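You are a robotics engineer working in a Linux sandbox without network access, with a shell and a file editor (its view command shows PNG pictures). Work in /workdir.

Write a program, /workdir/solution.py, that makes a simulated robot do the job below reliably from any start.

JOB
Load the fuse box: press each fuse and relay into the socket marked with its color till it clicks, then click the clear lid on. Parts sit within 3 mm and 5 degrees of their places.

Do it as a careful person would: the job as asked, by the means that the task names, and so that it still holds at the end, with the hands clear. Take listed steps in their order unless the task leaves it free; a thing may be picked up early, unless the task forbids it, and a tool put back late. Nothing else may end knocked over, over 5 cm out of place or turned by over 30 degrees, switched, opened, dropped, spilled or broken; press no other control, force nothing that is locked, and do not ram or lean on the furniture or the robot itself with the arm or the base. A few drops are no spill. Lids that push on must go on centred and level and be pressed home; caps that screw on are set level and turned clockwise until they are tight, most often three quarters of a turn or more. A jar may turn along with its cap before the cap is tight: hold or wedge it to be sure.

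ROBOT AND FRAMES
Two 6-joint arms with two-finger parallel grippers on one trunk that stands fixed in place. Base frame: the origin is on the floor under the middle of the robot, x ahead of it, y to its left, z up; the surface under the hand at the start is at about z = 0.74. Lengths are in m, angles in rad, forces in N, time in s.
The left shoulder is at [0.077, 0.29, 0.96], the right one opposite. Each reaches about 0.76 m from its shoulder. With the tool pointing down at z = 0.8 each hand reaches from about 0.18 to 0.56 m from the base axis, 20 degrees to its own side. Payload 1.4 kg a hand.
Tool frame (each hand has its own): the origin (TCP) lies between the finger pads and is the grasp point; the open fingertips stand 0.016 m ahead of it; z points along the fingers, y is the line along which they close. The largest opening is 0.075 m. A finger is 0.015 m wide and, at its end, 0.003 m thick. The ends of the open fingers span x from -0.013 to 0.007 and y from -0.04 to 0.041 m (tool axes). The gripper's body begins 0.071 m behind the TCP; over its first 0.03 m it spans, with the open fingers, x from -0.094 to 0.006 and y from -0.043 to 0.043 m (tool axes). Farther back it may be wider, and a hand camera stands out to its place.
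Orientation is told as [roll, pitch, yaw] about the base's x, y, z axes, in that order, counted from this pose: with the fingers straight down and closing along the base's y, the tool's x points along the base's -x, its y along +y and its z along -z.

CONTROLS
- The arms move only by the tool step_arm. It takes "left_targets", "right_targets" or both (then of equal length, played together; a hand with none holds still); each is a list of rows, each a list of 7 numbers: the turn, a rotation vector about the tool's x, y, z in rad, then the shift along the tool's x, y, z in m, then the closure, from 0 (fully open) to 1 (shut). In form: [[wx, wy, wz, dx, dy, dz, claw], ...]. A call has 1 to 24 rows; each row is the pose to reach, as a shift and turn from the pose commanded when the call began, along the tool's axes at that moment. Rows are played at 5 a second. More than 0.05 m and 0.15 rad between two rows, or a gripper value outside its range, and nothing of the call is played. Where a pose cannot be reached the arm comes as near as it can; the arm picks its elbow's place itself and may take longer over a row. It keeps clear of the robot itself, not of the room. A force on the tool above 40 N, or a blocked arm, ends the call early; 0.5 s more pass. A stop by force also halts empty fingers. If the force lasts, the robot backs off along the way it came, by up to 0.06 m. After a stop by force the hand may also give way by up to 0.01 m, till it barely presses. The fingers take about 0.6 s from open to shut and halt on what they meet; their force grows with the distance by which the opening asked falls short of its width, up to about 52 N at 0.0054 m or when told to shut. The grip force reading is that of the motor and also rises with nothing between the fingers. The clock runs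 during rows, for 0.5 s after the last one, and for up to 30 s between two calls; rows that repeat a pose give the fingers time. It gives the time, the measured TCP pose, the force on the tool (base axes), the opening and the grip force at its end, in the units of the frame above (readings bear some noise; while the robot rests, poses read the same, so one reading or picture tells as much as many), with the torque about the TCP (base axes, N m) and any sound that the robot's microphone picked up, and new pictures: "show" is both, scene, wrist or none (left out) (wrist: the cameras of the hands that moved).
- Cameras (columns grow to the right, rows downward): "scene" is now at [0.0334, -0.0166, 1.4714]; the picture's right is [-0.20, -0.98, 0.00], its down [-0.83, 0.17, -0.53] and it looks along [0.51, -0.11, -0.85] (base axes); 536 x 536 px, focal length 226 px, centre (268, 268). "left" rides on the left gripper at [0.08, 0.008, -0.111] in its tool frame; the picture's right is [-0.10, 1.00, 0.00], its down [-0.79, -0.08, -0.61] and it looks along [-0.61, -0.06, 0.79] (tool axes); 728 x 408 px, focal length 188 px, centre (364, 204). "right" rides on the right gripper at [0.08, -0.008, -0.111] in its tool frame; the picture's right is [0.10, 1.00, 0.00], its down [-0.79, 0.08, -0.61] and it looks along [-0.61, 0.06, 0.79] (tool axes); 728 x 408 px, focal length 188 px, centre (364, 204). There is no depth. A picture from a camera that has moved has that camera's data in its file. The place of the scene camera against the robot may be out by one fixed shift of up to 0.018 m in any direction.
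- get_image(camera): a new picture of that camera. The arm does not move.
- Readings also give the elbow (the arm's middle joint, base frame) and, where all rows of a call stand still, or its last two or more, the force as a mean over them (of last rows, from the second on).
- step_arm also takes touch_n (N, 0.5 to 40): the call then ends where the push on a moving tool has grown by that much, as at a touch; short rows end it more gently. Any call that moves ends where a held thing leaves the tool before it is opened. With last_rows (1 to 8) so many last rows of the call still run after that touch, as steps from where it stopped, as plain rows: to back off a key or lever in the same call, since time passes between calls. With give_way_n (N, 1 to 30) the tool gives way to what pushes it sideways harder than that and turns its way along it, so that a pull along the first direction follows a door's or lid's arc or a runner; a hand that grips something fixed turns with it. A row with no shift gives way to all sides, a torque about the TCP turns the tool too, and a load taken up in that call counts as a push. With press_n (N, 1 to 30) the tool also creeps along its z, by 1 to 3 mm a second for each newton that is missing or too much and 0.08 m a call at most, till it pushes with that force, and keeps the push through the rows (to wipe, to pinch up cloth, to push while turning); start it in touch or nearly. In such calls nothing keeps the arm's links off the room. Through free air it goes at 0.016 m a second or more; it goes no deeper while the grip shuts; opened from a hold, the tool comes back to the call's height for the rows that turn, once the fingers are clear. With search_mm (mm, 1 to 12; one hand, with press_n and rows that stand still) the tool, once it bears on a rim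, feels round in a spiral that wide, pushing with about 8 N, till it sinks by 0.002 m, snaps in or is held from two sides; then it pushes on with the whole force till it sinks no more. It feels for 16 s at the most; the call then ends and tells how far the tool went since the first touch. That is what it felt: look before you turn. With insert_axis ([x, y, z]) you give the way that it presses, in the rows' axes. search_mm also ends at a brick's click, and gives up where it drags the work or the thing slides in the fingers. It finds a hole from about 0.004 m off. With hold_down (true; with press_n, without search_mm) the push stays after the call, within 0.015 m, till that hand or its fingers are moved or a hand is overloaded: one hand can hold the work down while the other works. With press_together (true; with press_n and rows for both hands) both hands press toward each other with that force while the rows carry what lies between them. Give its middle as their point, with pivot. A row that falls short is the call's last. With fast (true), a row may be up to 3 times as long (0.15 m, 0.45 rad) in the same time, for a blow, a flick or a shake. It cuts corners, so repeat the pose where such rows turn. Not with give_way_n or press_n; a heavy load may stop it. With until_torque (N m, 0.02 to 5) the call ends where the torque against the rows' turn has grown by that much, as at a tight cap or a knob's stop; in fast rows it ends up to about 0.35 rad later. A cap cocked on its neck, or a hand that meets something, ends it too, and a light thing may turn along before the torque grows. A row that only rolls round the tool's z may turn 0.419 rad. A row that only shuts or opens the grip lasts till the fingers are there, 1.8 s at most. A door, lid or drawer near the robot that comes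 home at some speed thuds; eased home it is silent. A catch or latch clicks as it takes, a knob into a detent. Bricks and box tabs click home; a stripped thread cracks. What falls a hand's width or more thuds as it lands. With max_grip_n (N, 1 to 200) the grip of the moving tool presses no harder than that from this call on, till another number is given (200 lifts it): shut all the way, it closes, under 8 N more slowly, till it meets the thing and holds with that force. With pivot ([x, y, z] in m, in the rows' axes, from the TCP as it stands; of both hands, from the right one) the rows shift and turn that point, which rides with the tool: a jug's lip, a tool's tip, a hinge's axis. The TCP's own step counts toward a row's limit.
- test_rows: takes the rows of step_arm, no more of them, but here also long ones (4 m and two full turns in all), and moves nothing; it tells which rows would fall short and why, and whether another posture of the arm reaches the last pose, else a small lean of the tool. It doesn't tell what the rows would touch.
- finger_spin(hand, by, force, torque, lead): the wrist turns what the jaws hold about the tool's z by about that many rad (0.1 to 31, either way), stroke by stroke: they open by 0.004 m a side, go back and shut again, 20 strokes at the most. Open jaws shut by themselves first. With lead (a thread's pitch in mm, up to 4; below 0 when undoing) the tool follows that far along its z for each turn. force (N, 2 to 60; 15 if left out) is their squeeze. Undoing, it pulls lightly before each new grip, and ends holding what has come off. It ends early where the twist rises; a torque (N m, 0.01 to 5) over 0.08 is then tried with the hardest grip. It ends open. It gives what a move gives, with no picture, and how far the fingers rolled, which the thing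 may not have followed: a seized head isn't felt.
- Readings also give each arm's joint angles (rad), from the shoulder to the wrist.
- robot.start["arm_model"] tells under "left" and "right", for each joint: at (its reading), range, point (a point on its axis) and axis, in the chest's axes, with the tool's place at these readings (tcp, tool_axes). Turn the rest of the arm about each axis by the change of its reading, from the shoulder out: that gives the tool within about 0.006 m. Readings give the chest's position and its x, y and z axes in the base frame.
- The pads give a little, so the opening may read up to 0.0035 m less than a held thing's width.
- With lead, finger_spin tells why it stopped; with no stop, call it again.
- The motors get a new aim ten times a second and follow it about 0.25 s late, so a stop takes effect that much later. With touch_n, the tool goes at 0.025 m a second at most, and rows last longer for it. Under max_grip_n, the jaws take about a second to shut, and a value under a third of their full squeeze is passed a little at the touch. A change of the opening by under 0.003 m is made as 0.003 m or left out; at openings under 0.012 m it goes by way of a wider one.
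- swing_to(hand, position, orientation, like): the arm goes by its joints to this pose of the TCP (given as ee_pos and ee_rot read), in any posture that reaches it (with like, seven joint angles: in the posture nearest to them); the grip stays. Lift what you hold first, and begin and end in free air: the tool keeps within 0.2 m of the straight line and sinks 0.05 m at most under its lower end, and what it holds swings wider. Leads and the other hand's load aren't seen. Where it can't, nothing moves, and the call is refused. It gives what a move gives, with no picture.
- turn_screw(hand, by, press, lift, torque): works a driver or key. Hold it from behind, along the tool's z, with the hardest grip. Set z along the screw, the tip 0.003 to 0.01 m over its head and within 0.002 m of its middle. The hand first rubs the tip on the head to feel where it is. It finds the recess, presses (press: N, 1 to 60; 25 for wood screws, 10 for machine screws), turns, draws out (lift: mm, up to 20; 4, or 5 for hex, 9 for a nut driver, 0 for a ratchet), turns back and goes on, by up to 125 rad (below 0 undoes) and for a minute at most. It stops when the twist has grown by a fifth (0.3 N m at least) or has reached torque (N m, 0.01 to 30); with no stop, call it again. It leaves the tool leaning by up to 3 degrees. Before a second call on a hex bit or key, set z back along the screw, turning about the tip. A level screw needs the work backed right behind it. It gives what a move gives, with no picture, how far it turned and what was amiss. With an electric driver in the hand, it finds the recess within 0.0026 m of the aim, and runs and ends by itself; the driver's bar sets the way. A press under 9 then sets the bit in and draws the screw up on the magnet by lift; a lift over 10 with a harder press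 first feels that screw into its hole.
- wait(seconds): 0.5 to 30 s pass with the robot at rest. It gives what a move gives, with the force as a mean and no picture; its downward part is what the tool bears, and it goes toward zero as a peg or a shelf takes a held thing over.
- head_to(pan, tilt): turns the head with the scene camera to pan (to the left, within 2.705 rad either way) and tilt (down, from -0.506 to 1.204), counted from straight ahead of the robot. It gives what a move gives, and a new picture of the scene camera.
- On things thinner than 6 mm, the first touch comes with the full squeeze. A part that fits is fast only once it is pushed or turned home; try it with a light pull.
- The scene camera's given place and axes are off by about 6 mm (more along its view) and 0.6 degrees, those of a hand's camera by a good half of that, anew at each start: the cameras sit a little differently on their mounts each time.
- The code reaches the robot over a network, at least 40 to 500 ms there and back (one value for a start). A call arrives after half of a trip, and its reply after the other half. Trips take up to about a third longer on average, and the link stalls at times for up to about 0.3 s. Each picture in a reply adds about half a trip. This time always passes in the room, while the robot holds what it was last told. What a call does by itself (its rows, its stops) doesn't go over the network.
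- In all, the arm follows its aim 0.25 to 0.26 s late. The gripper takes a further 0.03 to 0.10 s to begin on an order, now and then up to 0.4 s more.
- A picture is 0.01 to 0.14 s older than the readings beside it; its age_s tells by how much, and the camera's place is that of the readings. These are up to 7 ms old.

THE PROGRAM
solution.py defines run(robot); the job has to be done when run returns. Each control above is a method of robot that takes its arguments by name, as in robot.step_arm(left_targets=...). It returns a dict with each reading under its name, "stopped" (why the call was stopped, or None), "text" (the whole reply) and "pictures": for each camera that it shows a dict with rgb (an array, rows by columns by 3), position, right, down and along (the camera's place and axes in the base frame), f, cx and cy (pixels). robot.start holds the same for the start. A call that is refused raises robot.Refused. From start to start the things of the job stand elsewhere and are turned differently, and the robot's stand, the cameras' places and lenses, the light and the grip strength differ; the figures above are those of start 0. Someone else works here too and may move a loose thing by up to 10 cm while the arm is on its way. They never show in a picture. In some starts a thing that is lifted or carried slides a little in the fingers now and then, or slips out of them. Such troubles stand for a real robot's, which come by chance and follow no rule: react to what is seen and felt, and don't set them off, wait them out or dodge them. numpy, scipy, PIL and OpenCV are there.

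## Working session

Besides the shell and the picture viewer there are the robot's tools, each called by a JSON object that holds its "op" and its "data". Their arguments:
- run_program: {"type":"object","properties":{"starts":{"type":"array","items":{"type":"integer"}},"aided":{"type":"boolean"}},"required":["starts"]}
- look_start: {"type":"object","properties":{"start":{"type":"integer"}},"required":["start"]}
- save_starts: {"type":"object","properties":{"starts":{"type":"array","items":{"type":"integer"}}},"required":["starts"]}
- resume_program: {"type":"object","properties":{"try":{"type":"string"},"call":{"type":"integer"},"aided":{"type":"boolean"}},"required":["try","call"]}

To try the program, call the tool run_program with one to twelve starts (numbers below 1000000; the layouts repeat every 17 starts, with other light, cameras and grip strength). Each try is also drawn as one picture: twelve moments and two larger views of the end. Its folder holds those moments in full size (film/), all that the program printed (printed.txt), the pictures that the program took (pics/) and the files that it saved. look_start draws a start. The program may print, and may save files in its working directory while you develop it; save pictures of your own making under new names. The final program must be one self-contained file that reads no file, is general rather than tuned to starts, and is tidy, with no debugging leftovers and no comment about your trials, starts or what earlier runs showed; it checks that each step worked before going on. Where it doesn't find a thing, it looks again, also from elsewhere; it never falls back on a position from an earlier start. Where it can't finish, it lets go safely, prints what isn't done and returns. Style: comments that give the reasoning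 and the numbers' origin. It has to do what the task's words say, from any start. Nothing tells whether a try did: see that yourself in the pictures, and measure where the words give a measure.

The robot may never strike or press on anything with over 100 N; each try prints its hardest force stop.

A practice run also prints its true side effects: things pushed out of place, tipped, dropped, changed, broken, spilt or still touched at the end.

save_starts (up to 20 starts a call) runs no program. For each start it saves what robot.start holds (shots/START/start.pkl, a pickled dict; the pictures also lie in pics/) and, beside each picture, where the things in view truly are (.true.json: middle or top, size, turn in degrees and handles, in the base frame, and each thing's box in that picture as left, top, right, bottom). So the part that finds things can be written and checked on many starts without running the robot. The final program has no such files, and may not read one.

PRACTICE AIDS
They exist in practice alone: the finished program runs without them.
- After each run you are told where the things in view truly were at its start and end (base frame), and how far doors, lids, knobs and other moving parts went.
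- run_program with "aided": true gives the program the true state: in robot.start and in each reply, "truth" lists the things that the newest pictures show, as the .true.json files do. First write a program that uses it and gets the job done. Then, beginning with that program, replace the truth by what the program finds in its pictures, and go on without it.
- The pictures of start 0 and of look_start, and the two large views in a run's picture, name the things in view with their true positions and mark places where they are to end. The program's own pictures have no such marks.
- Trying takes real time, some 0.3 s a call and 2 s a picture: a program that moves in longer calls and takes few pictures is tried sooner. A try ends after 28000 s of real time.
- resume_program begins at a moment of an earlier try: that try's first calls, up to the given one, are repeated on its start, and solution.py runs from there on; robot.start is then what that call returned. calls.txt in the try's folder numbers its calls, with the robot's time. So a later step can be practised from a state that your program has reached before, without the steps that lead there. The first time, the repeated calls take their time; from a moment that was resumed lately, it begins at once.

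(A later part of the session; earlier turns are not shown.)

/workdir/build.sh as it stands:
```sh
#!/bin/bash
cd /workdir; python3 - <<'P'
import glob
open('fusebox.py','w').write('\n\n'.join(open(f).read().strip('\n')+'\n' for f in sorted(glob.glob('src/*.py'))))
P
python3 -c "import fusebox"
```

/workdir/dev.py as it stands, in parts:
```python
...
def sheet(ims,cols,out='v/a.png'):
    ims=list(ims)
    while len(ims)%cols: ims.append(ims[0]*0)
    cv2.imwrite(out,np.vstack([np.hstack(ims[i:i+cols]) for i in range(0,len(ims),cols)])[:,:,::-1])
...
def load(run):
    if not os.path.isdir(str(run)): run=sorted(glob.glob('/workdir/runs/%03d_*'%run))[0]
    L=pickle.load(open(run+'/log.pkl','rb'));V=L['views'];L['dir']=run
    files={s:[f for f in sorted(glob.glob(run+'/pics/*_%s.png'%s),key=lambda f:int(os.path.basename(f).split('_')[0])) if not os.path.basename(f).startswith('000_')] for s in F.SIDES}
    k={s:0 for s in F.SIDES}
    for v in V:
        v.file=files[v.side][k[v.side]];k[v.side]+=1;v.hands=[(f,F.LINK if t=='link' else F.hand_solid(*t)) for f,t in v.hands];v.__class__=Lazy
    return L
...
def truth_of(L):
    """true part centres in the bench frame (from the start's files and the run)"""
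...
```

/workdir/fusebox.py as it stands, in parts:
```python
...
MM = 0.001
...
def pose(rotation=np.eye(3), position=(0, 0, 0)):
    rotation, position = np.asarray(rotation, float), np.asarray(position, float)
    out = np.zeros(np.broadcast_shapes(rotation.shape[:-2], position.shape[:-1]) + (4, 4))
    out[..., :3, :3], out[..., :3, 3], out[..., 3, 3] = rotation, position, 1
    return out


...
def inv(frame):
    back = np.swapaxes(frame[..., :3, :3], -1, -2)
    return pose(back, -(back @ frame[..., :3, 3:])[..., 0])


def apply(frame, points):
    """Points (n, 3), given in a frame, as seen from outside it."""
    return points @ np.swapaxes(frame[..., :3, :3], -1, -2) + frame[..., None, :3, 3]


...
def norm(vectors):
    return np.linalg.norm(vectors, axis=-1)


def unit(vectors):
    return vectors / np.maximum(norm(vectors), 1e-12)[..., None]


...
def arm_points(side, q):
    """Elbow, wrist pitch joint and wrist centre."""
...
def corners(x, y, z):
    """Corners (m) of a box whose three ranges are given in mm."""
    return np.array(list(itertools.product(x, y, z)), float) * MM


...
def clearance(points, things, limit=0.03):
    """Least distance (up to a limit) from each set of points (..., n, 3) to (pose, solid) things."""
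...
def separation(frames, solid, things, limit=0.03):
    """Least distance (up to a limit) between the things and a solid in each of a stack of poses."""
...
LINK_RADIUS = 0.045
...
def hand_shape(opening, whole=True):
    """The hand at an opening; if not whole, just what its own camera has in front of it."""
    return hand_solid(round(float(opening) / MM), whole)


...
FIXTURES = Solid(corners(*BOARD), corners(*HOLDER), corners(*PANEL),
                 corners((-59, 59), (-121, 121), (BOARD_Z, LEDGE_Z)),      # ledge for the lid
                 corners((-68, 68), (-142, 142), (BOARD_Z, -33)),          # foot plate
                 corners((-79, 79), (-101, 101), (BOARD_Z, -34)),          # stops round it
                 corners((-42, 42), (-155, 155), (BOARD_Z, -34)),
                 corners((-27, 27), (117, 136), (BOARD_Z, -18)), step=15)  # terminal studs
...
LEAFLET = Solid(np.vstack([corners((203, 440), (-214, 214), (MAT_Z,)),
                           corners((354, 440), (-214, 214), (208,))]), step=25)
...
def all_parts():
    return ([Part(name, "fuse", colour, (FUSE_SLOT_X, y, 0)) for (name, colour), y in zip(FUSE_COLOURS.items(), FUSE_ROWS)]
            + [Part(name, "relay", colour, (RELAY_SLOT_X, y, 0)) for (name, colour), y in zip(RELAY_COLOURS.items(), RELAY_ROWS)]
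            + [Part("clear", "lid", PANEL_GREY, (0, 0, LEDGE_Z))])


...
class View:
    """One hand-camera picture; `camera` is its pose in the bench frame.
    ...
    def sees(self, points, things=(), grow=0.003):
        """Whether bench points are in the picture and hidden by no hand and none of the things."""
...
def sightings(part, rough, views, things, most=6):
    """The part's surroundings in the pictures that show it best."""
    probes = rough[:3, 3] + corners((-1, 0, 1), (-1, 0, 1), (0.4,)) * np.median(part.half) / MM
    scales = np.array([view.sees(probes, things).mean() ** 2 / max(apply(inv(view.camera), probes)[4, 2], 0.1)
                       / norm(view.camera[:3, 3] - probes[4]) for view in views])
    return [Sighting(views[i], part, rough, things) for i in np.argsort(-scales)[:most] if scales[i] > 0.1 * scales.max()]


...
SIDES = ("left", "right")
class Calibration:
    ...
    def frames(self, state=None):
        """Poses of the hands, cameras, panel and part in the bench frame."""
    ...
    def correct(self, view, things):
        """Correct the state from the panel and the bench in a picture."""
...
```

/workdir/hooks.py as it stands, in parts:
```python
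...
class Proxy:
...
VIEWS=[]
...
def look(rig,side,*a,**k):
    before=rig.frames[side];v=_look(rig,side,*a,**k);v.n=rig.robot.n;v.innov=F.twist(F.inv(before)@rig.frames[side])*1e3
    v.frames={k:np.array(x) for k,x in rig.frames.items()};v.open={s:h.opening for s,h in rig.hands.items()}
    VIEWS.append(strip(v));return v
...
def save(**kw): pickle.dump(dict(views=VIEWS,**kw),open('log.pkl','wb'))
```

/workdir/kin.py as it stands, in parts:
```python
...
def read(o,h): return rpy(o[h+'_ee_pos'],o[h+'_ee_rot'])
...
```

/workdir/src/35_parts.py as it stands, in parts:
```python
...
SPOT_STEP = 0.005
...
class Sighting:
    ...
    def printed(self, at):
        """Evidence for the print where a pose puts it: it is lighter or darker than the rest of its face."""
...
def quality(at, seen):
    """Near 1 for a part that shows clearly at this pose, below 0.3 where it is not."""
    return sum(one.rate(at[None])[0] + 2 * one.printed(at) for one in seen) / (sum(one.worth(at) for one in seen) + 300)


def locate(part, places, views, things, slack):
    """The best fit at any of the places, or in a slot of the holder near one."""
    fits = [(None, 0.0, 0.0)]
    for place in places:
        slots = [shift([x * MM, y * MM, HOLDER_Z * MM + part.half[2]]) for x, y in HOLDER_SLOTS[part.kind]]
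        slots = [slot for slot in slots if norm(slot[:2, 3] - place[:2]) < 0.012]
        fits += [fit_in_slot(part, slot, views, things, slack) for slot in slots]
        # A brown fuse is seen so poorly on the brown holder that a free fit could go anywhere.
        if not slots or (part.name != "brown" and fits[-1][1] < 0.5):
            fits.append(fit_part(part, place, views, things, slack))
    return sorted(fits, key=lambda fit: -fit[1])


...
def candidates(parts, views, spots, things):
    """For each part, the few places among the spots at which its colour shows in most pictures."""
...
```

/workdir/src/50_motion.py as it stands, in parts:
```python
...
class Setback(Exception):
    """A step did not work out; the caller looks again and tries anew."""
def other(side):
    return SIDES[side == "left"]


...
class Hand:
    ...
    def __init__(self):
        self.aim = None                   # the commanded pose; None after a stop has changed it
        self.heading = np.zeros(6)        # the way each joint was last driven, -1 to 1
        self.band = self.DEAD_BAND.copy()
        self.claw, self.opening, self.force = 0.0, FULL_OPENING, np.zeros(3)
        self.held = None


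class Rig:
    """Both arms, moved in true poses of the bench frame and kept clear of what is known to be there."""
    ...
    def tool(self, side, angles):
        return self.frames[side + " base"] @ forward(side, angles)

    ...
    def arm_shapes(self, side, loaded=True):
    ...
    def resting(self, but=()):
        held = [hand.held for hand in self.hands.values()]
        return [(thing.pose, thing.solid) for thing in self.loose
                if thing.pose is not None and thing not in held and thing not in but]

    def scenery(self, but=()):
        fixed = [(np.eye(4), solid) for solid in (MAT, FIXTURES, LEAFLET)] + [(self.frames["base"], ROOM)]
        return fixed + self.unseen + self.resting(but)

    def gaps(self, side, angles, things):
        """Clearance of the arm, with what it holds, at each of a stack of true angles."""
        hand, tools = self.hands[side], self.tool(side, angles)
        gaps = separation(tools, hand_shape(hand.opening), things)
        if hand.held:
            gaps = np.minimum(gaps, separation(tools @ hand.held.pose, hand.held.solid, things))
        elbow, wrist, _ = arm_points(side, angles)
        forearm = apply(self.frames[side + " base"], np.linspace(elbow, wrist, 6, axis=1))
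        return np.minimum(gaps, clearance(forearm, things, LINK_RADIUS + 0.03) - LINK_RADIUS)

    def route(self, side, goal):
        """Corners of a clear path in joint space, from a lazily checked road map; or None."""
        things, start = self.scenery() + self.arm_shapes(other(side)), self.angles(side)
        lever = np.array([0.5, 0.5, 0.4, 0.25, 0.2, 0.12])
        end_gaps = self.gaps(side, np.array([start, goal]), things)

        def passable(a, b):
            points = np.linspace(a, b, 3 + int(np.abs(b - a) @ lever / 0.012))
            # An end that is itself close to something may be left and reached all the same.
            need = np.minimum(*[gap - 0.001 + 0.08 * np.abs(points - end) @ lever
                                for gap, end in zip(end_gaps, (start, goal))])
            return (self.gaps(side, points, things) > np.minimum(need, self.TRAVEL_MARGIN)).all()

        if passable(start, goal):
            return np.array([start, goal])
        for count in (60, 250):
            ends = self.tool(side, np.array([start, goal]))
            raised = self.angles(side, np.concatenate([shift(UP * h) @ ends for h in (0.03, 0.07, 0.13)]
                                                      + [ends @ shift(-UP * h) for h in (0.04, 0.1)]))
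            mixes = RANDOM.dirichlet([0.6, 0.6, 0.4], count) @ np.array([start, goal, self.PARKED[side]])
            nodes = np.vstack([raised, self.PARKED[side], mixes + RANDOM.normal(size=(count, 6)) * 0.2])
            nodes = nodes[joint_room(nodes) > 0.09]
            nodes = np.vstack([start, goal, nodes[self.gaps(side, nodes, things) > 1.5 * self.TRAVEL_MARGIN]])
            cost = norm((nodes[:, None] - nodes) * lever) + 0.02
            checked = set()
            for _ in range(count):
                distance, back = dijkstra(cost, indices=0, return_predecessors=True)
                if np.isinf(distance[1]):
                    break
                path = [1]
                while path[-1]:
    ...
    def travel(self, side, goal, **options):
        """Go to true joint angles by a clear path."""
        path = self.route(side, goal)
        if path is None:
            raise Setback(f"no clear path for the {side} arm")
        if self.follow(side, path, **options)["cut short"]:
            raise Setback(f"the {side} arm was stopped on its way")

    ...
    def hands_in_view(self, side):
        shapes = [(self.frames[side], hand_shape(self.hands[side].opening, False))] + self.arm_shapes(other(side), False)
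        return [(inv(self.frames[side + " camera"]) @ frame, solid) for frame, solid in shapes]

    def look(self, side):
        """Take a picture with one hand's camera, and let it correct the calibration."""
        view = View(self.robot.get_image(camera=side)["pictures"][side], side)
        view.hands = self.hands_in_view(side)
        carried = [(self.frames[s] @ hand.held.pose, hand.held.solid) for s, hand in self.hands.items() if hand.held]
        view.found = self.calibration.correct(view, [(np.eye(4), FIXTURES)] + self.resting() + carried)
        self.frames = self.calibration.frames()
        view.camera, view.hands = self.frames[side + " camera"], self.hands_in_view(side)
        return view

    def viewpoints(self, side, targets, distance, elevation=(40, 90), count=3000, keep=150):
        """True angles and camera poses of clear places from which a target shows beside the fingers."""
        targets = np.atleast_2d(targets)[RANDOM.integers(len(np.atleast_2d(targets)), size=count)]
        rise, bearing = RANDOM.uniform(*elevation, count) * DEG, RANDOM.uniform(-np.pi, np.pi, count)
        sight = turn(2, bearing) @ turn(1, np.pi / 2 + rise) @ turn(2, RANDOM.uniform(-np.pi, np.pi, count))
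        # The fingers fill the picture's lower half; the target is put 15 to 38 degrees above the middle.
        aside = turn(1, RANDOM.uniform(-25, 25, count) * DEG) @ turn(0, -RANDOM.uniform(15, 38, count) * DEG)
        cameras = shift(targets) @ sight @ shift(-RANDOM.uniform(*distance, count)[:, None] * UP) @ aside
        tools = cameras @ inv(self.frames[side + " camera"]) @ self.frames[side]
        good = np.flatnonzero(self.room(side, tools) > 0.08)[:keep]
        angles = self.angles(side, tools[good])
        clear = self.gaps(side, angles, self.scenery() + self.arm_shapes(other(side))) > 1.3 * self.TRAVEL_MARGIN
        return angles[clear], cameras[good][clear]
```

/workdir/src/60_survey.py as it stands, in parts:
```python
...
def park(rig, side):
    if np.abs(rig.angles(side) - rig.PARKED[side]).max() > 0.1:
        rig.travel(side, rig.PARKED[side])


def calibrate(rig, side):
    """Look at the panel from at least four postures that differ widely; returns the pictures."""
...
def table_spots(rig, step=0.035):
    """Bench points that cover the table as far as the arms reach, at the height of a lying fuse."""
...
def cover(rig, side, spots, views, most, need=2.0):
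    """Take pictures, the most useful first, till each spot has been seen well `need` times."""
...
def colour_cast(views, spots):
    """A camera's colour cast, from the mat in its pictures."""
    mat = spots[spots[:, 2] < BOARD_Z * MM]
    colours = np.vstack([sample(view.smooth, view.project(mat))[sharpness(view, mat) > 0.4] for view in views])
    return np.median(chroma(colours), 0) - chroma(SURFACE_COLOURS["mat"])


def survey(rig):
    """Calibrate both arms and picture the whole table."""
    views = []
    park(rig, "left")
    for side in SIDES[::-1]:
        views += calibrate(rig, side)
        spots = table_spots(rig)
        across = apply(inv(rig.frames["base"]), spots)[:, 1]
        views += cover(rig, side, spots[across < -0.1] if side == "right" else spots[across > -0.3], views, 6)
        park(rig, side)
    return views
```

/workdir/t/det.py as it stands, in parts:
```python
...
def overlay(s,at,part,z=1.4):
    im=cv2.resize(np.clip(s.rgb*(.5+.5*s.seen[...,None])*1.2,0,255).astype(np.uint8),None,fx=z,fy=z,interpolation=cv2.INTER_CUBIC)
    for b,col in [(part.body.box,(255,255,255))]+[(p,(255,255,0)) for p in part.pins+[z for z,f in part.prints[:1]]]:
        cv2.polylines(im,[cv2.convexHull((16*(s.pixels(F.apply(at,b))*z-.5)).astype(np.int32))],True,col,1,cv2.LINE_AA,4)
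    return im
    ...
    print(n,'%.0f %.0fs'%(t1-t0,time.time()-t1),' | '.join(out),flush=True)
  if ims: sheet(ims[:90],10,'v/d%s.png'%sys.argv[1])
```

```bash
cd /workdir; python3 - <<'E'
s=open('src/35_parts.py').read()
s=s.replace("+ 2 * one.printed(at)","+ 3 * one.printed(at)")
s=s.replace('''    return sorted(fits, key=lambda fit: -fit[1])
''','''    fits = [fit for fit in fits if fit[0] is None or clearance(fit[0][None, :3, 3], things) > 0.001]
    return sorted(fits, key=lambda fit: -fit[1])
''')
open('src/35_parts.py','w').write(s)

s=open('src/50_motion.py').read()
old=s[s.index('    def gaps(self'):s.index('    def route(')]
new='''    def occluders(self, but=()):
        """What can hide a thing from a camera, besides the arms."""
        carried = [(self.frames[side] @ hand.held.pose, hand.held.solid)
                   for side, hand in self.hands.items() if hand.held and hand.held not in but]
        return [(np.eye(4), FIXTURES), (np.eye(4), LEAFLET)] + self.resting(but) + carried

    def gaps(self, side, angles, things=None, limit=0.03):
        """Clearance of the arm, with what it holds, at each of a stack of true angles."""
        if things is None:
            # The robot keeps its arms apart by their readings, which are some centimetres off.
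            return np.minimum(self.gaps(side, angles, self.scenery()),
                              self.gaps(side, angles, self.arm_shapes(other(side)), 0.05) - 0.02)
        hand, tools = self.hands[side], self.tool(side, angles)
        gaps = separation(tools, hand_shape(hand.opening), things, limit)
        if hand.held:
            gaps = np.minimum(gaps, separation(tools @ hand.held.pose, hand.held.solid, things, limit))
        elbow, wrist, _ = arm_points(side, angles)
        forearm = apply(self.frames[side + " base"], np.linspace(elbow, wrist, 6, axis=1))
        return np.minimum(gaps, clearance(forearm, things, LINK_RADIUS + limit) - LINK_RADIUS)

'''
s=s.replace(old,new)
s=s.replace("things, start = self.scenery() + self.arm_shapes(other(side)), self.angles(side)\n        lever = ","start, lever = self.angles(side), ")
s=s.replace("np.array([start, goal]), things)","np.array([start, goal]))").replace("self.gaps(side, points, things)","self.gaps(side, points)").replace("self.gaps(side, nodes, things)","self.gaps(side, nodes)")
s=s.replace("self.gaps(side, angles, self.scenery() + self.arm_shapes(other(side)))","self.gaps(side, angles)")
s=s.replace('''        view.hands = self.hands_in_view(side)
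        carried = [(self.frames[s] @ hand.held.pose, hand.held.solid) for s, hand in self.hands.items() if hand.held]
        view.found = self.calibration.correct(view, [(np.eye(4), FIXTURES)] + self.resting() + carried)
''','''        view.hands, view.cast = self.hands_in_view(side), self.hands[side].cast
        view.found = self.calibration.correct(view, self.occluders())
''')
s=s.replace('''        self.held = None
''','''        self.held, self.cast = None, np.zeros(2)      # the part in it; its camera's colour cast
''')
open('src/50_motion.py','w').write(s)

s=open('src/60_survey.py').read()
s=s[:s.index('def survey(rig)')]+'''def find_parts(rig, parts, views):
    """Set the poses of the parts that the pictures show.

    The lid goes first, since through it the board looks as grey as a relay; white and brown go
    last, since glare gives other parts those colours.
    """
    spots, parts = table_spots(rig, SPOT_STEP), sorted(parts, key=lambda part: (part.name in ("white", "brown"), part.kind == "fuse"))
    for part in parts:
        part.pose = None
    for group in ([part for part in parts if part.kind == "lid"], [part for part in parts if part.kind != "lid"]):
        for part, places in zip(group, candidates(group, views, spots, rig.resting()) if group else []):
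            at, fit, _ = locate(part, places, views, rig.occluders(), 1.5)[0]
            part.pose = at if fit > 0.12 else None


def survey(rig):
    """Calibrate both arms, picture the whole table and find the parts."""
    views = []
    park(rig, "left")
    for side in SIDES[::-1]:
        own = calibrate(rig, side)
        spots = table_spots(rig)
        across = apply(inv(rig.frames["base"]), spots)[:, 1]
        own += cover(rig, side, spots[across < -0.1] if side == "right" else spots[across > -0.3], views + own, 6)
        rig.hands[side].cast[:] = colour_cast(own, spots)
        views += own
        park(rig, side)
    find_parts(rig, rig.loose, views)
    rig.unseen = []
    return views


def close_look(rig, side, part, earlier):
    """A picture of a resting part from close by, and from a direction unlike those of earlier ones."""
    place, size = part.pose[:3, 3], part.half.max()
    probes = place + corners((-1, 1), (-1, 1), (0.5,)) * size / MM
    trial = View(rig.robot.start["pictures"][side], side)
    trial.hands = rig.hands_in_view(side)
    for spare in (0.07, 0.2):
        angles, cameras = rig.viewpoints(side, place, 0.095 + size + np.array([0, spare]), (35, 85), 8000, 300)
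        worths = []
        for goal, trial.camera in zip(angles, cameras):
            sight = trial.camera[:3, 3] - place
            novelty = min([norm(unit(view.camera[:3, 3] - place) - unit(sight)) for view in earlier] + [1.0])
            worths.append(trial.sees(probes, rig.occluders([part])).mean() ** 3 * (0.1 + novelty) / norm(sight)
                          / (3 + np.abs(goal - rig.angles(side)).max()))
        if max(worths, default=0) > 0.1:
            rig.travel(side, angles[np.argmax(worths)])
            return rig.look(side)
    raise Setback(f"the {side} camera cannot get a view of the {part}")
'''
open('src/60_survey.py','w').write(s)
E
./build.sh; cat > solution.py <<'E'
import sys;sys.path.insert(0,'/workdir')
from hooks import *
def run(robot):
    robot=Proxy(robot)
    try: main(robot)
    finally: save(truth=robot.truth,rig=RIG)
RIG={}
def main(robot):
    rig=F.Rig(robot);t=time.process_time();rig.loose=F.all_parts()
    views=F.survey(rig)
    RIG.update(poses={p.name:p.pose for p in rig.loose},close={})
    print('t',robot.t,'cpu',time.process_time()-t,len(views),[p.name for p in rig.loose if p.pose is None])
    for side in F.SIDES:
      for p in sorted([p for p in rig.loose if p.pose is not None],key=lambda p:p.pose[1,3]):
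        if (F.apply(F.inv(rig.frames['base']),p.pose[None,:3,3])[0,1]>-.09)!=(side=='left'): continue
        vs=[];idx=RIG['close'][p.name]=[]
        for k in range(3):
            try: vs.append(F.close_look(rig,side,p,vs));idx.append(len(VIEWS)-1)
            except F.Setback as e: print(e)
      F.park(rig,side)
    RIG.update(frames={k:np.array(x) for k,x in rig.frames.items()},cal=rig.calibration)
    print('t',robot.t,'cpu',time.process_time()-t)
E
```

```text
(no output)
```

{"op": "run_program", "data": {"starts": [17,19,21,25,30,33], "aided": true}}

```text
start 17: the program ran to its end; ended at 276 s after 118 calls; force stops 0; side effects: none; picture: runs/016_start17/film.png
truly, at the start (base frame, m): yellow maxi fuse middle [0.632, 0.178, 0.744], turned -154.0 degrees; green maxi fuse middle [0.441, 0.18, 0.744], turned 172.0 degrees; orange maxi fuse middle [0.651, -0.052, 0.759], turned 92.0 degrees; red maxi fuse middle [0.402, -0.043, 0.759], turned -167.0 degrees; blue maxi fuse middle [0.38, -0.193, 0.751], turned -164.0 degrees; brown maxi fuse middle [0.515, 0.058, 0.774], turned -90.0 degrees; white maxi fuse middle [0.372, 0.079, 0.757], turned 154.0 degrees; purple maxi fuse middle [0.501, 0.179, 0.744], turned 3.0 degrees; horn relay middle [0.597, 0.21, 0.754], turned 96.0 degrees; fan relay middle [0.617, -0.14, 0.769], turned -25.0 degrees; pump relay middle [0.656, 0.1, 0.769], turned 68.0 degrees; fuse box lid middle [0.516, -0.486, 0.786], turned 109.0 degrees; black fuse panel middle [0.505, -0.18, 0.775], turned -90.0 degrees; fuse box parts board middle [0.545, -0.18, 0.754], turned -90.0 degrees
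truly, at the end (base frame, m): yellow maxi fuse middle [0.632, 0.178, 0.744], turned -154.0 degrees; green maxi fuse middle [0.441, 0.18, 0.744], turned 172.0 degrees; orange maxi fuse middle [0.651, -0.052, 0.759], turned 92.0 degrees; red maxi fuse middle [0.402, -0.043, 0.759], turned -167.0 degrees; blue maxi fuse middle [0.38, -0.193, 0.751], turned -164.0 degrees; brown maxi fuse middle [0.515, 0.058, 0.774], turned -90.0 degrees; white maxi fuse middle [0.372, 0.079, 0.757], turned 154.0 degrees; purple maxi fuse middle [0.501, 0.179, 0.744], turned 3.0 degrees; horn relay middle [0.597, 0.21, 0.754], turned 96.0 degrees; fan relay middle [0.617, -0.14, 0.769], turned -25.0 degrees; pump relay middle [0.656, 0.1, 0.769], turned 68.0 degrees; fuse box lid middle [0.516, -0.486, 0.786], turned 109.0 degrees; black fuse panel middle [0.505, -0.18, 0.775], turned -90.0 degrees; fuse box parts board middle [0.545, -0.18, 0.754], turned -90.0 degrees
t 95.0 cpu 20.085091296 16 []
t 276.2 cpu 35.788950242

start 19: the program ran to its end; ended at 272 s after 121 calls; force stops 0; side effects: none; picture: runs/016_start19/film.png
truly, at the start (base frame, m): yellow maxi fuse middle [0.515, 0.195, 0.774], turned -90.0 degrees; green maxi fuse middle [0.341, 0.139, 0.744], turned -11.0 degrees; orange maxi fuse middle [0.658, -0.079, 0.759], turned -97.0 degrees; red maxi fuse middle [0.365, 0.129, 0.749], turned 179.0 degrees; blue maxi fuse middle [0.394, -0.059, 0.759], turned -168.0 degrees; brown maxi fuse middle [0.515, 0.158, 0.774], turned -90.0 degrees; white maxi fuse middle [0.38, 0.035, 0.752], turned 159.0 degrees; purple maxi fuse middle [0.521, 0.284, 0.744], turned 140.0 degrees; horn relay middle [0.69, 0.226, 0.769], turned -7.0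 degrees; fan relay middle [0.602, 0.041, 0.769], turned 23.0 degrees; pump relay middle [0.676, 0.168, 0.769], turned -54.0 degrees; fuse box lid middle [0.519, -0.433, 0.785], turned -114.0 degrees; black fuse panel middle [0.505, -0.08, 0.775], turned -90.0 degrees; fuse box parts board middle [0.545, -0.08, 0.754], turned -90.0 degrees
truly, at the end (base frame, m): yellow maxi fuse middle [0.515, 0.195, 0.774], turned -90.0 degrees; green maxi fuse middle [0.341, 0.139, 0.744], turned -11.0 degrees; orange maxi fuse middle [0.658, -0.079, 0.759], turned -97.0 degrees; red maxi fuse middle [0.365, 0.129, 0.749], turned 179.0 degrees; blue maxi fuse middle [0.394, -0.059, 0.759], turned -168.0 degrees; brown maxi fuse middle [0.515, 0.158, 0.774], turned -90.0 degrees; white maxi fuse middle [0.38, 0.035, 0.752], turned 159.0 degrees; purple maxi fuse middle [0.521, 0.284, 0.744], turned 140.0 degrees; horn relay middle [0.69, 0.226, 0.769], turned -7.0 degrees; fan relay middle [0.602, 0.041, 0.769], turned 23.0 degrees; pump relay middle [0.676, 0.168, 0.769], turned -54.0 degrees; fuse box lid middle [0.519, -0.433, 0.785], turned -114.0 degrees; black fuse panel middle [0.505, -0.08, 0.775], turned -90.0 degrees
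t 101.2 cpu 20.578741806 17 []
t 272.1 cpu 34.880655609

start 21: the program ran to its end; ended at 292 s after 125 calls; force stops 0; side effects: none; picture: runs/016_start21/film.png
truly, at the start (base frame, m): yellow maxi fuse middle [0.515, 0.095, 0.774], turned -90.0 degrees; green maxi fuse middle [0.405, -0.067, 0.759], turned -151.0 degrees; orange maxi fuse middle [0.627, -0.228, 0.759], turned 64.0 degrees; red maxi fuse middle [0.405, -0.131, 0.759], turned 145.0 degrees; blue maxi fuse middle [0.399, 0.008, 0.759], turned -168.0 degrees; brown maxi fuse middle [0.513, 0.177, 0.744], turned -15.0 degrees; white maxi fuse middle [0.361, 0.065, 0.744], turned -112.0 degrees; purple maxi fuse middle [0.515, 0.132, 0.774], turned -90.0 degrees; horn relay middle [0.753, 0.122, 0.758], turned -5.0 degrees; fan relay middle [0.67, 0.044, 0.769], turned 2.0 degrees; pump relay middle [0.65, 0.085, 0.769], turned -8.0 degrees; fuse box lid middle [0.524, -0.476, 0.786], turned 54.0 degrees; black fuse panel middle [0.505, -0.18, 0.775], turned -90.0 degrees; fuse box parts board middle [0.545, -0.18, 0.754], turned -90.0 degrees; mailer leaflet middle [0.617, 0.71, 0.913], turned -90.0 degrees
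truly, at the end (base frame, m): yellow maxi fuse middle [0.515, 0.095, 0.774], turned -90.0 degrees; green maxi fuse middle [0.405, -0.067, 0.759], turned -151.0 degrees; orange maxi fuse middle [0.661, -0.27, 0.759], turned 62.0 degrees; red maxi fuse middle [0.405, -0.131, 0.759], turned 145.0 degrees; blue maxi fuse middle [0.399, 0.008, 0.759], turned -168.0 degrees; brown maxi fuse middle [0.513, 0.177, 0.744], turned -15.0 degrees; white maxi fuse middle [0.361, 0.065, 0.744], turned -112.0 degrees; purple maxi fuse middle [0.515, 0.132, 0.774], turned -90.0 degrees; horn relay middle [0.753, 0.122, 0.758], turned -5.0 degrees; fan relay middle [0.67, 0.044, 0.769], turned 2.0 degrees; pump relay middle [0.65, 0.085, 0.769], turned -8.0 degrees; fuse box lid middle [0.524, -0.476, 0.786], turned 54.0 degrees; black fuse panel middle [0.505, -0.18, 0.775], turned -90.0 degrees; fuse box parts board middle [0.545, -0.18, 0.754], turned -90.0 degrees
t 108.7 cpu 20.350427132 17 []
t 292.3 cpu 35.322802988

start 25: the program ran to its end; ended at 298 s after 122 calls; force stops 0; side effects: none; picture: runs/016_start25/film.png
truly, at the start (base frame, m): yellow maxi fuse middle [0.662, 0.109, 0.759], turned 104.0 degrees; green maxi fuse middle [0.368, -0.04, 0.744], turned 119.0 degrees; orange maxi fuse middle [0.65, -0.094, 0.759], turned -98.0 degrees; red maxi fuse middle [0.445, 0.132, 0.774], turned -90.0 degrees; blue maxi fuse middle [0.404, -0.04, 0.759], turned -163.0 degrees; brown maxi fuse middle [0.674, 0.069, 0.759], turned -116.0 degrees; white maxi fuse middle [0.417, 0.177, 0.744], turned -15.0 degrees; purple maxi fuse middle [0.488, 0.184, 0.744], turned 59.0 degrees; horn relay middle [0.545, 0.203, 0.754], turned 104.0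 degrees; fan relay middle [0.655, -0.283, 0.769], turned 119.0 degrees; pump relay middle [0.58, 0.207, 0.758], turned -163.0 degrees; fuse box lid middle [0.485, -0.51, 0.78], turned 155.0 degrees; black fuse panel middle [0.505, -0.18, 0.775], turned -90.0 degrees; fuse box parts board middle [0.545, -0.18, 0.754], turned -90.0 degrees
truly, at the end (base frame, m): yellow maxi fuse middle [0.662, 0.109, 0.759], turned 104.0 degrees; green maxi fuse middle [0.368, -0.04, 0.744], turned 119.0 degrees; orange maxi fuse middle [0.65, -0.094, 0.759], turned -98.0 degrees; red maxi fuse middle [0.445, 0.132, 0.774], turned -90.0 degrees; blue maxi fuse middle [0.404, -0.04, 0.759], turned -163.0 degrees; brown maxi fuse middle [0.674, 0.069, 0.759], turned -116.0 degrees; white maxi fuse middle [0.417, 0.177, 0.744], turned -15.0 degrees; purple maxi fuse middle [0.488, 0.184, 0.744], turned 59.0 degrees; horn relay middle [0.545, 0.203, 0.754], turned 104.0 degrees; fan relay middle [0.655, -0.283, 0.769], turned 119.0 degrees; pump relay middle [0.58, 0.207, 0.758], turned -163.0 degrees; fuse box lid middle [0.485, -0.51, 0.78], turned 155.0 degrees; black fuse panel middle [0.505, -0.18, 0.775], turned -90.0 degrees; fuse box parts board middle [0.545, -0.18, 0.754], turned -90.0 degrees
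t 101.6 cpu 22.582457812999998 18 []
t 297.6 cpu 37.019660645

start 30: the program ran to its end; ended at 274 s after 124 calls; force stops 0; side effects: none; picture: runs/016_start30/film.png
truly, at the start (base frame, m): yellow maxi fuse middle [0.515, 0.095, 0.774], turned -90.0 degrees; green maxi fuse middle [0.383, 0.095, 0.751], turned 171.0 degrees; orange maxi fuse middle [0.564, -0.019, 0.759], turned 6.0 degrees; red maxi fuse middle [0.444, 0.179, 0.744], turned -53.0 degrees; blue maxi fuse middle [0.376, -0.101, 0.744], turned 15.0 degrees; brown maxi fuse middle [0.538, 0.175, 0.744], turned 99.0 degrees; white maxi fuse middle [0.385, -0.058, 0.751], turned -178.0 degrees; purple maxi fuse middle [0.515, 0.132, 0.774], turned -90.0 degrees; horn relay middle [0.655, 0.094, 0.769], turned 168.0 degrees; fan relay middle [0.65, -0.04, 0.769], turned 177.0 degrees; pump relay middle [0.618, 0.186, 0.754], turned -176.0 degrees; fuse box lid middle [0.523, -0.492, 0.786], turned -2.0 degrees; black fuse panel middle [0.505, -0.18, 0.775], turned -90.0 degrees; fuse box parts board middle [0.545, -0.18, 0.754], turned -90.0 degrees; mailer leaflet middle [0.617, 0.71, 0.913], turned -90.0 degrees
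truly, at the end (base frame, m): yellow maxi fuse middle [0.515, 0.095, 0.774], turned -90.0 degrees; green maxi fuse middle [0.383, 0.095, 0.751], turned 171.0 degrees; orange maxi fuse middle [0.564, -0.019, 0.759], turned 6.0 degrees; red maxi fuse middle [0.418, 0.237, 0.744], turned 15.0 degrees; blue maxi fuse middle [0.376, -0.101, 0.744], turned 15.0 degrees; brown maxi fuse middle [0.538, 0.175, 0.744], turned 99.0 degrees; white maxi fuse middle [0.385, -0.058, 0.751], turned -178.0 degrees; purple maxi fuse middle [0.515, 0.132, 0.774], turned -90.0 degrees; horn relay middle [0.655, 0.094, 0.769], turned 168.0 degrees; fan relay middle [0.65, -0.04, 0.769], turned 177.0 degrees; pump relay middle [0.618, 0.186, 0.754], turned -176.0 degrees; fuse box lid middle [0.523, -0.492, 0.786], turned -2.0 degrees; black fuse panel middle [0.505, -0.18, 0.775], turned -90.0 degrees; fuse box parts board middle [0.545, -0.18, 0.754], turned -90.0 degrees
t 102.0 cpu 20.786731112 17 []
t 274.2 cpu 34.883884488999996

start 33: the program ran to its end; ended at 284 s after 126 calls; force stops 0; side effects: none; picture: runs/016_start33/film.png
truly, at the start (base frame, m): yellow maxi fuse middle [0.523, 0.173, 0.751], turned 110.0 degrees; green maxi fuse middle [0.394, 0.07, 0.759], turned -176.0 degrees; orange maxi fuse middle [0.623, -0.205, 0.759], turned -53.0 degrees; red maxi fuse middle [0.377, -0.115, 0.744], turned 29.0 degrees; blue maxi fuse middle [0.401, -0.258, 0.759], turned -180.0 degrees; brown maxi fuse middle [0.641, 0.18, 0.744], turned 129.0 degrees; white maxi fuse middle [0.354, 0.069, 0.744], turned 8.0 degrees; purple maxi fuse middle [0.568, 0.19, 0.744], turned -171.0 degrees; horn relay middle [0.73, 0.091, 0.754], turned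 -5.0 degrees; fan relay middle [0.625, -0.251, 0.769], turned -99.0 degrees; pump relay middle [0.597, 0.132, 0.776], turned -90.0 degrees; fuse box lid middle [0.552, -0.536, 0.785], turned -68.0 degrees; black fuse panel middle [0.505, -0.18, 0.775], turned -90.0 degrees; fuse box parts board middle [0.545, -0.18, 0.754], turned -90.0 degrees
truly, at the end (base frame, m): yellow maxi fuse middle [0.523, 0.173, 0.751], turned 110.0 degrees; green maxi fuse middle [0.394, 0.07, 0.759], turned -176.0 degrees; orange maxi fuse middle [0.623, -0.205, 0.759], turned -53.0 degrees; red maxi fuse middle [0.377, -0.115, 0.744], turned 29.0 degrees; blue maxi fuse middle [0.401, -0.258, 0.759], turned -180.0 degrees; brown maxi fuse middle [0.641, 0.18, 0.744], turned 129.0 degrees; white maxi fuse middle [0.354, 0.069, 0.744], turned 8.0 degrees; purple maxi fuse middle [0.568, 0.19, 0.744], turned -171.0 degrees; horn relay middle [0.73, 0.091, 0.754], turned -5.0 degrees; fan relay middle [0.625, -0.251, 0.769], turned -99.0 degrees; pump relay middle [0.597, 0.132, 0.776], turned -90.0 degrees; fuse box lid middle [0.552, -0.536, 0.785], turned -68.0 degrees; black fuse panel middle [0.505, -0.18, 0.775], turned -90.0 degrees; fuse box parts board middle [0.545, -0.18, 0.754], turned -90.0 degrees
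t 110.7 cpu 19.373882126 18 []
t 283.8 cpu 33.487762317
```

```bash
cd /workdir; cat > t/cl.py <<'E'
from det import *
ims=[];E=[]
for d in sorted(glob.glob('runs/016_start*')):
    n=d.split('start')[-1]
    if n not in sys.argv[2:]: continue
    L=load(d);V=L['views'];T=truth_of(L);R=L['rig'];P=F.all_parts();out=[]
    for v in V: v.cast=[u for u in V if u.side==v.side][-1].cast
    for p in P: p.pose=R['poses'][p.name]
    for p in P:
        things=[(np.eye(4),F.FIXTURES),(np.eye(4),F.LEAFLET)]+[(q.pose,q.solid) for q in P if q is not p]
        vs=[V[i] for i in R['close'][p.name]][:int(sys.argv[1])]
        at,q,m=F.locate(p,[p.pose[:3,3]],vs,things,.7)[0];t=T[str(p)]
        if at is None: out.append(p.name+' NONE');continue
        e=(F.apply(at,np.array([[0,0,-p.pin_length/2e3+.006*(p.kind=='lid')]]))[0]-t['c'])*1e3
        tilt=np.degrees(np.arccos(np.clip(at[2,2],-1,1)))-t['tilt'];bad=F.norm(e)>3.2 or abs(tilt)>6
        out.append('%s q%.2f m%d e%.0f t%d%s'%(p.name[:3],q,min(m,999),F.norm(e),tilt,'***'*int(bad)))
        if bad or m<100:
            ims+=([overlay(s,at,p) for s in F.sightings(p,at,vs,things)]+[np.zeros((134,134,3),np.uint8) for _ in range(3)])[:3]
            cv2.putText(ims[-3],'%s %s %s m%d'%(n,p.name[:3],e.round().astype(int),m),(0,12),0,.33,(0,255,255),1)
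    print(n,' | '.join(out),flush=True)
if ims: sheet(ims[:90],9,'v/d%s.png'%sys.argv[2])
E
./py t/cl.py 3 17 19 21 > /tmp/a.txt & ./py t/cl.py 3 25 30 33; wait; cat /tmp/a.txt; python3 -c "
import cv2,numpy as np;cv2.imwrite('v/a.png',np.vstack([cv2.imread('v/d17.png'),cv2.imread('v/d25.png')]))"
```

```text
Traceback (most recent call last):
  File "/workdir/t/cl.py", line 12, in <module>
    at,q,m=F.locate(p,[p.pose[:3,3]],vs,things,.7)[0];t=T[str(p)]
                                                        ~^^^^^^^^
KeyError: 'clear lid'
Traceback (most recent call last):
  File "/workdir/t/cl.py", line 12, in <module>
    at,q,m=F.locate(p,[p.pose[:3,3]],vs,things,.7)[0];t=T[str(p)]
                                                        ~^^^^^^^^
KeyError: 'clear lid'
[ WARN:0@0.010] global loadsave.cpp:275 findDecoder imread_('v/d17.png'): can't open/read file: check file path/integrity
[ WARN:0@0.010] global loadsave.cpp:275 findDecoder imread_('v/d25.png'): can't open/read file: check file path/integrity
Traceback (most recent call last):
  File "<string>", line 2, in <module>
    import cv2,numpy as np;cv2.imwrite('v/a.png',np.vstack([cv2.imread('v/d17.png'),cv2.imread('v/d25.png')]))
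                           ~~~~~~~~~~~^^^^^^^^^^^^^^^^^^^^^^^^^^^^^^^^^^^^^^^^^^^^^^^^^^^^^^^^^^^^^^^^^^^^^^^^
cv2.error: OpenCV(4.12.0) :-1: error: (-5:Bad argument) in function 'imwrite'
> Overload resolution failed:
>  - img data type = object is not supported
>  - Expected Ptr<cv::UMat> for argument 'img'
```

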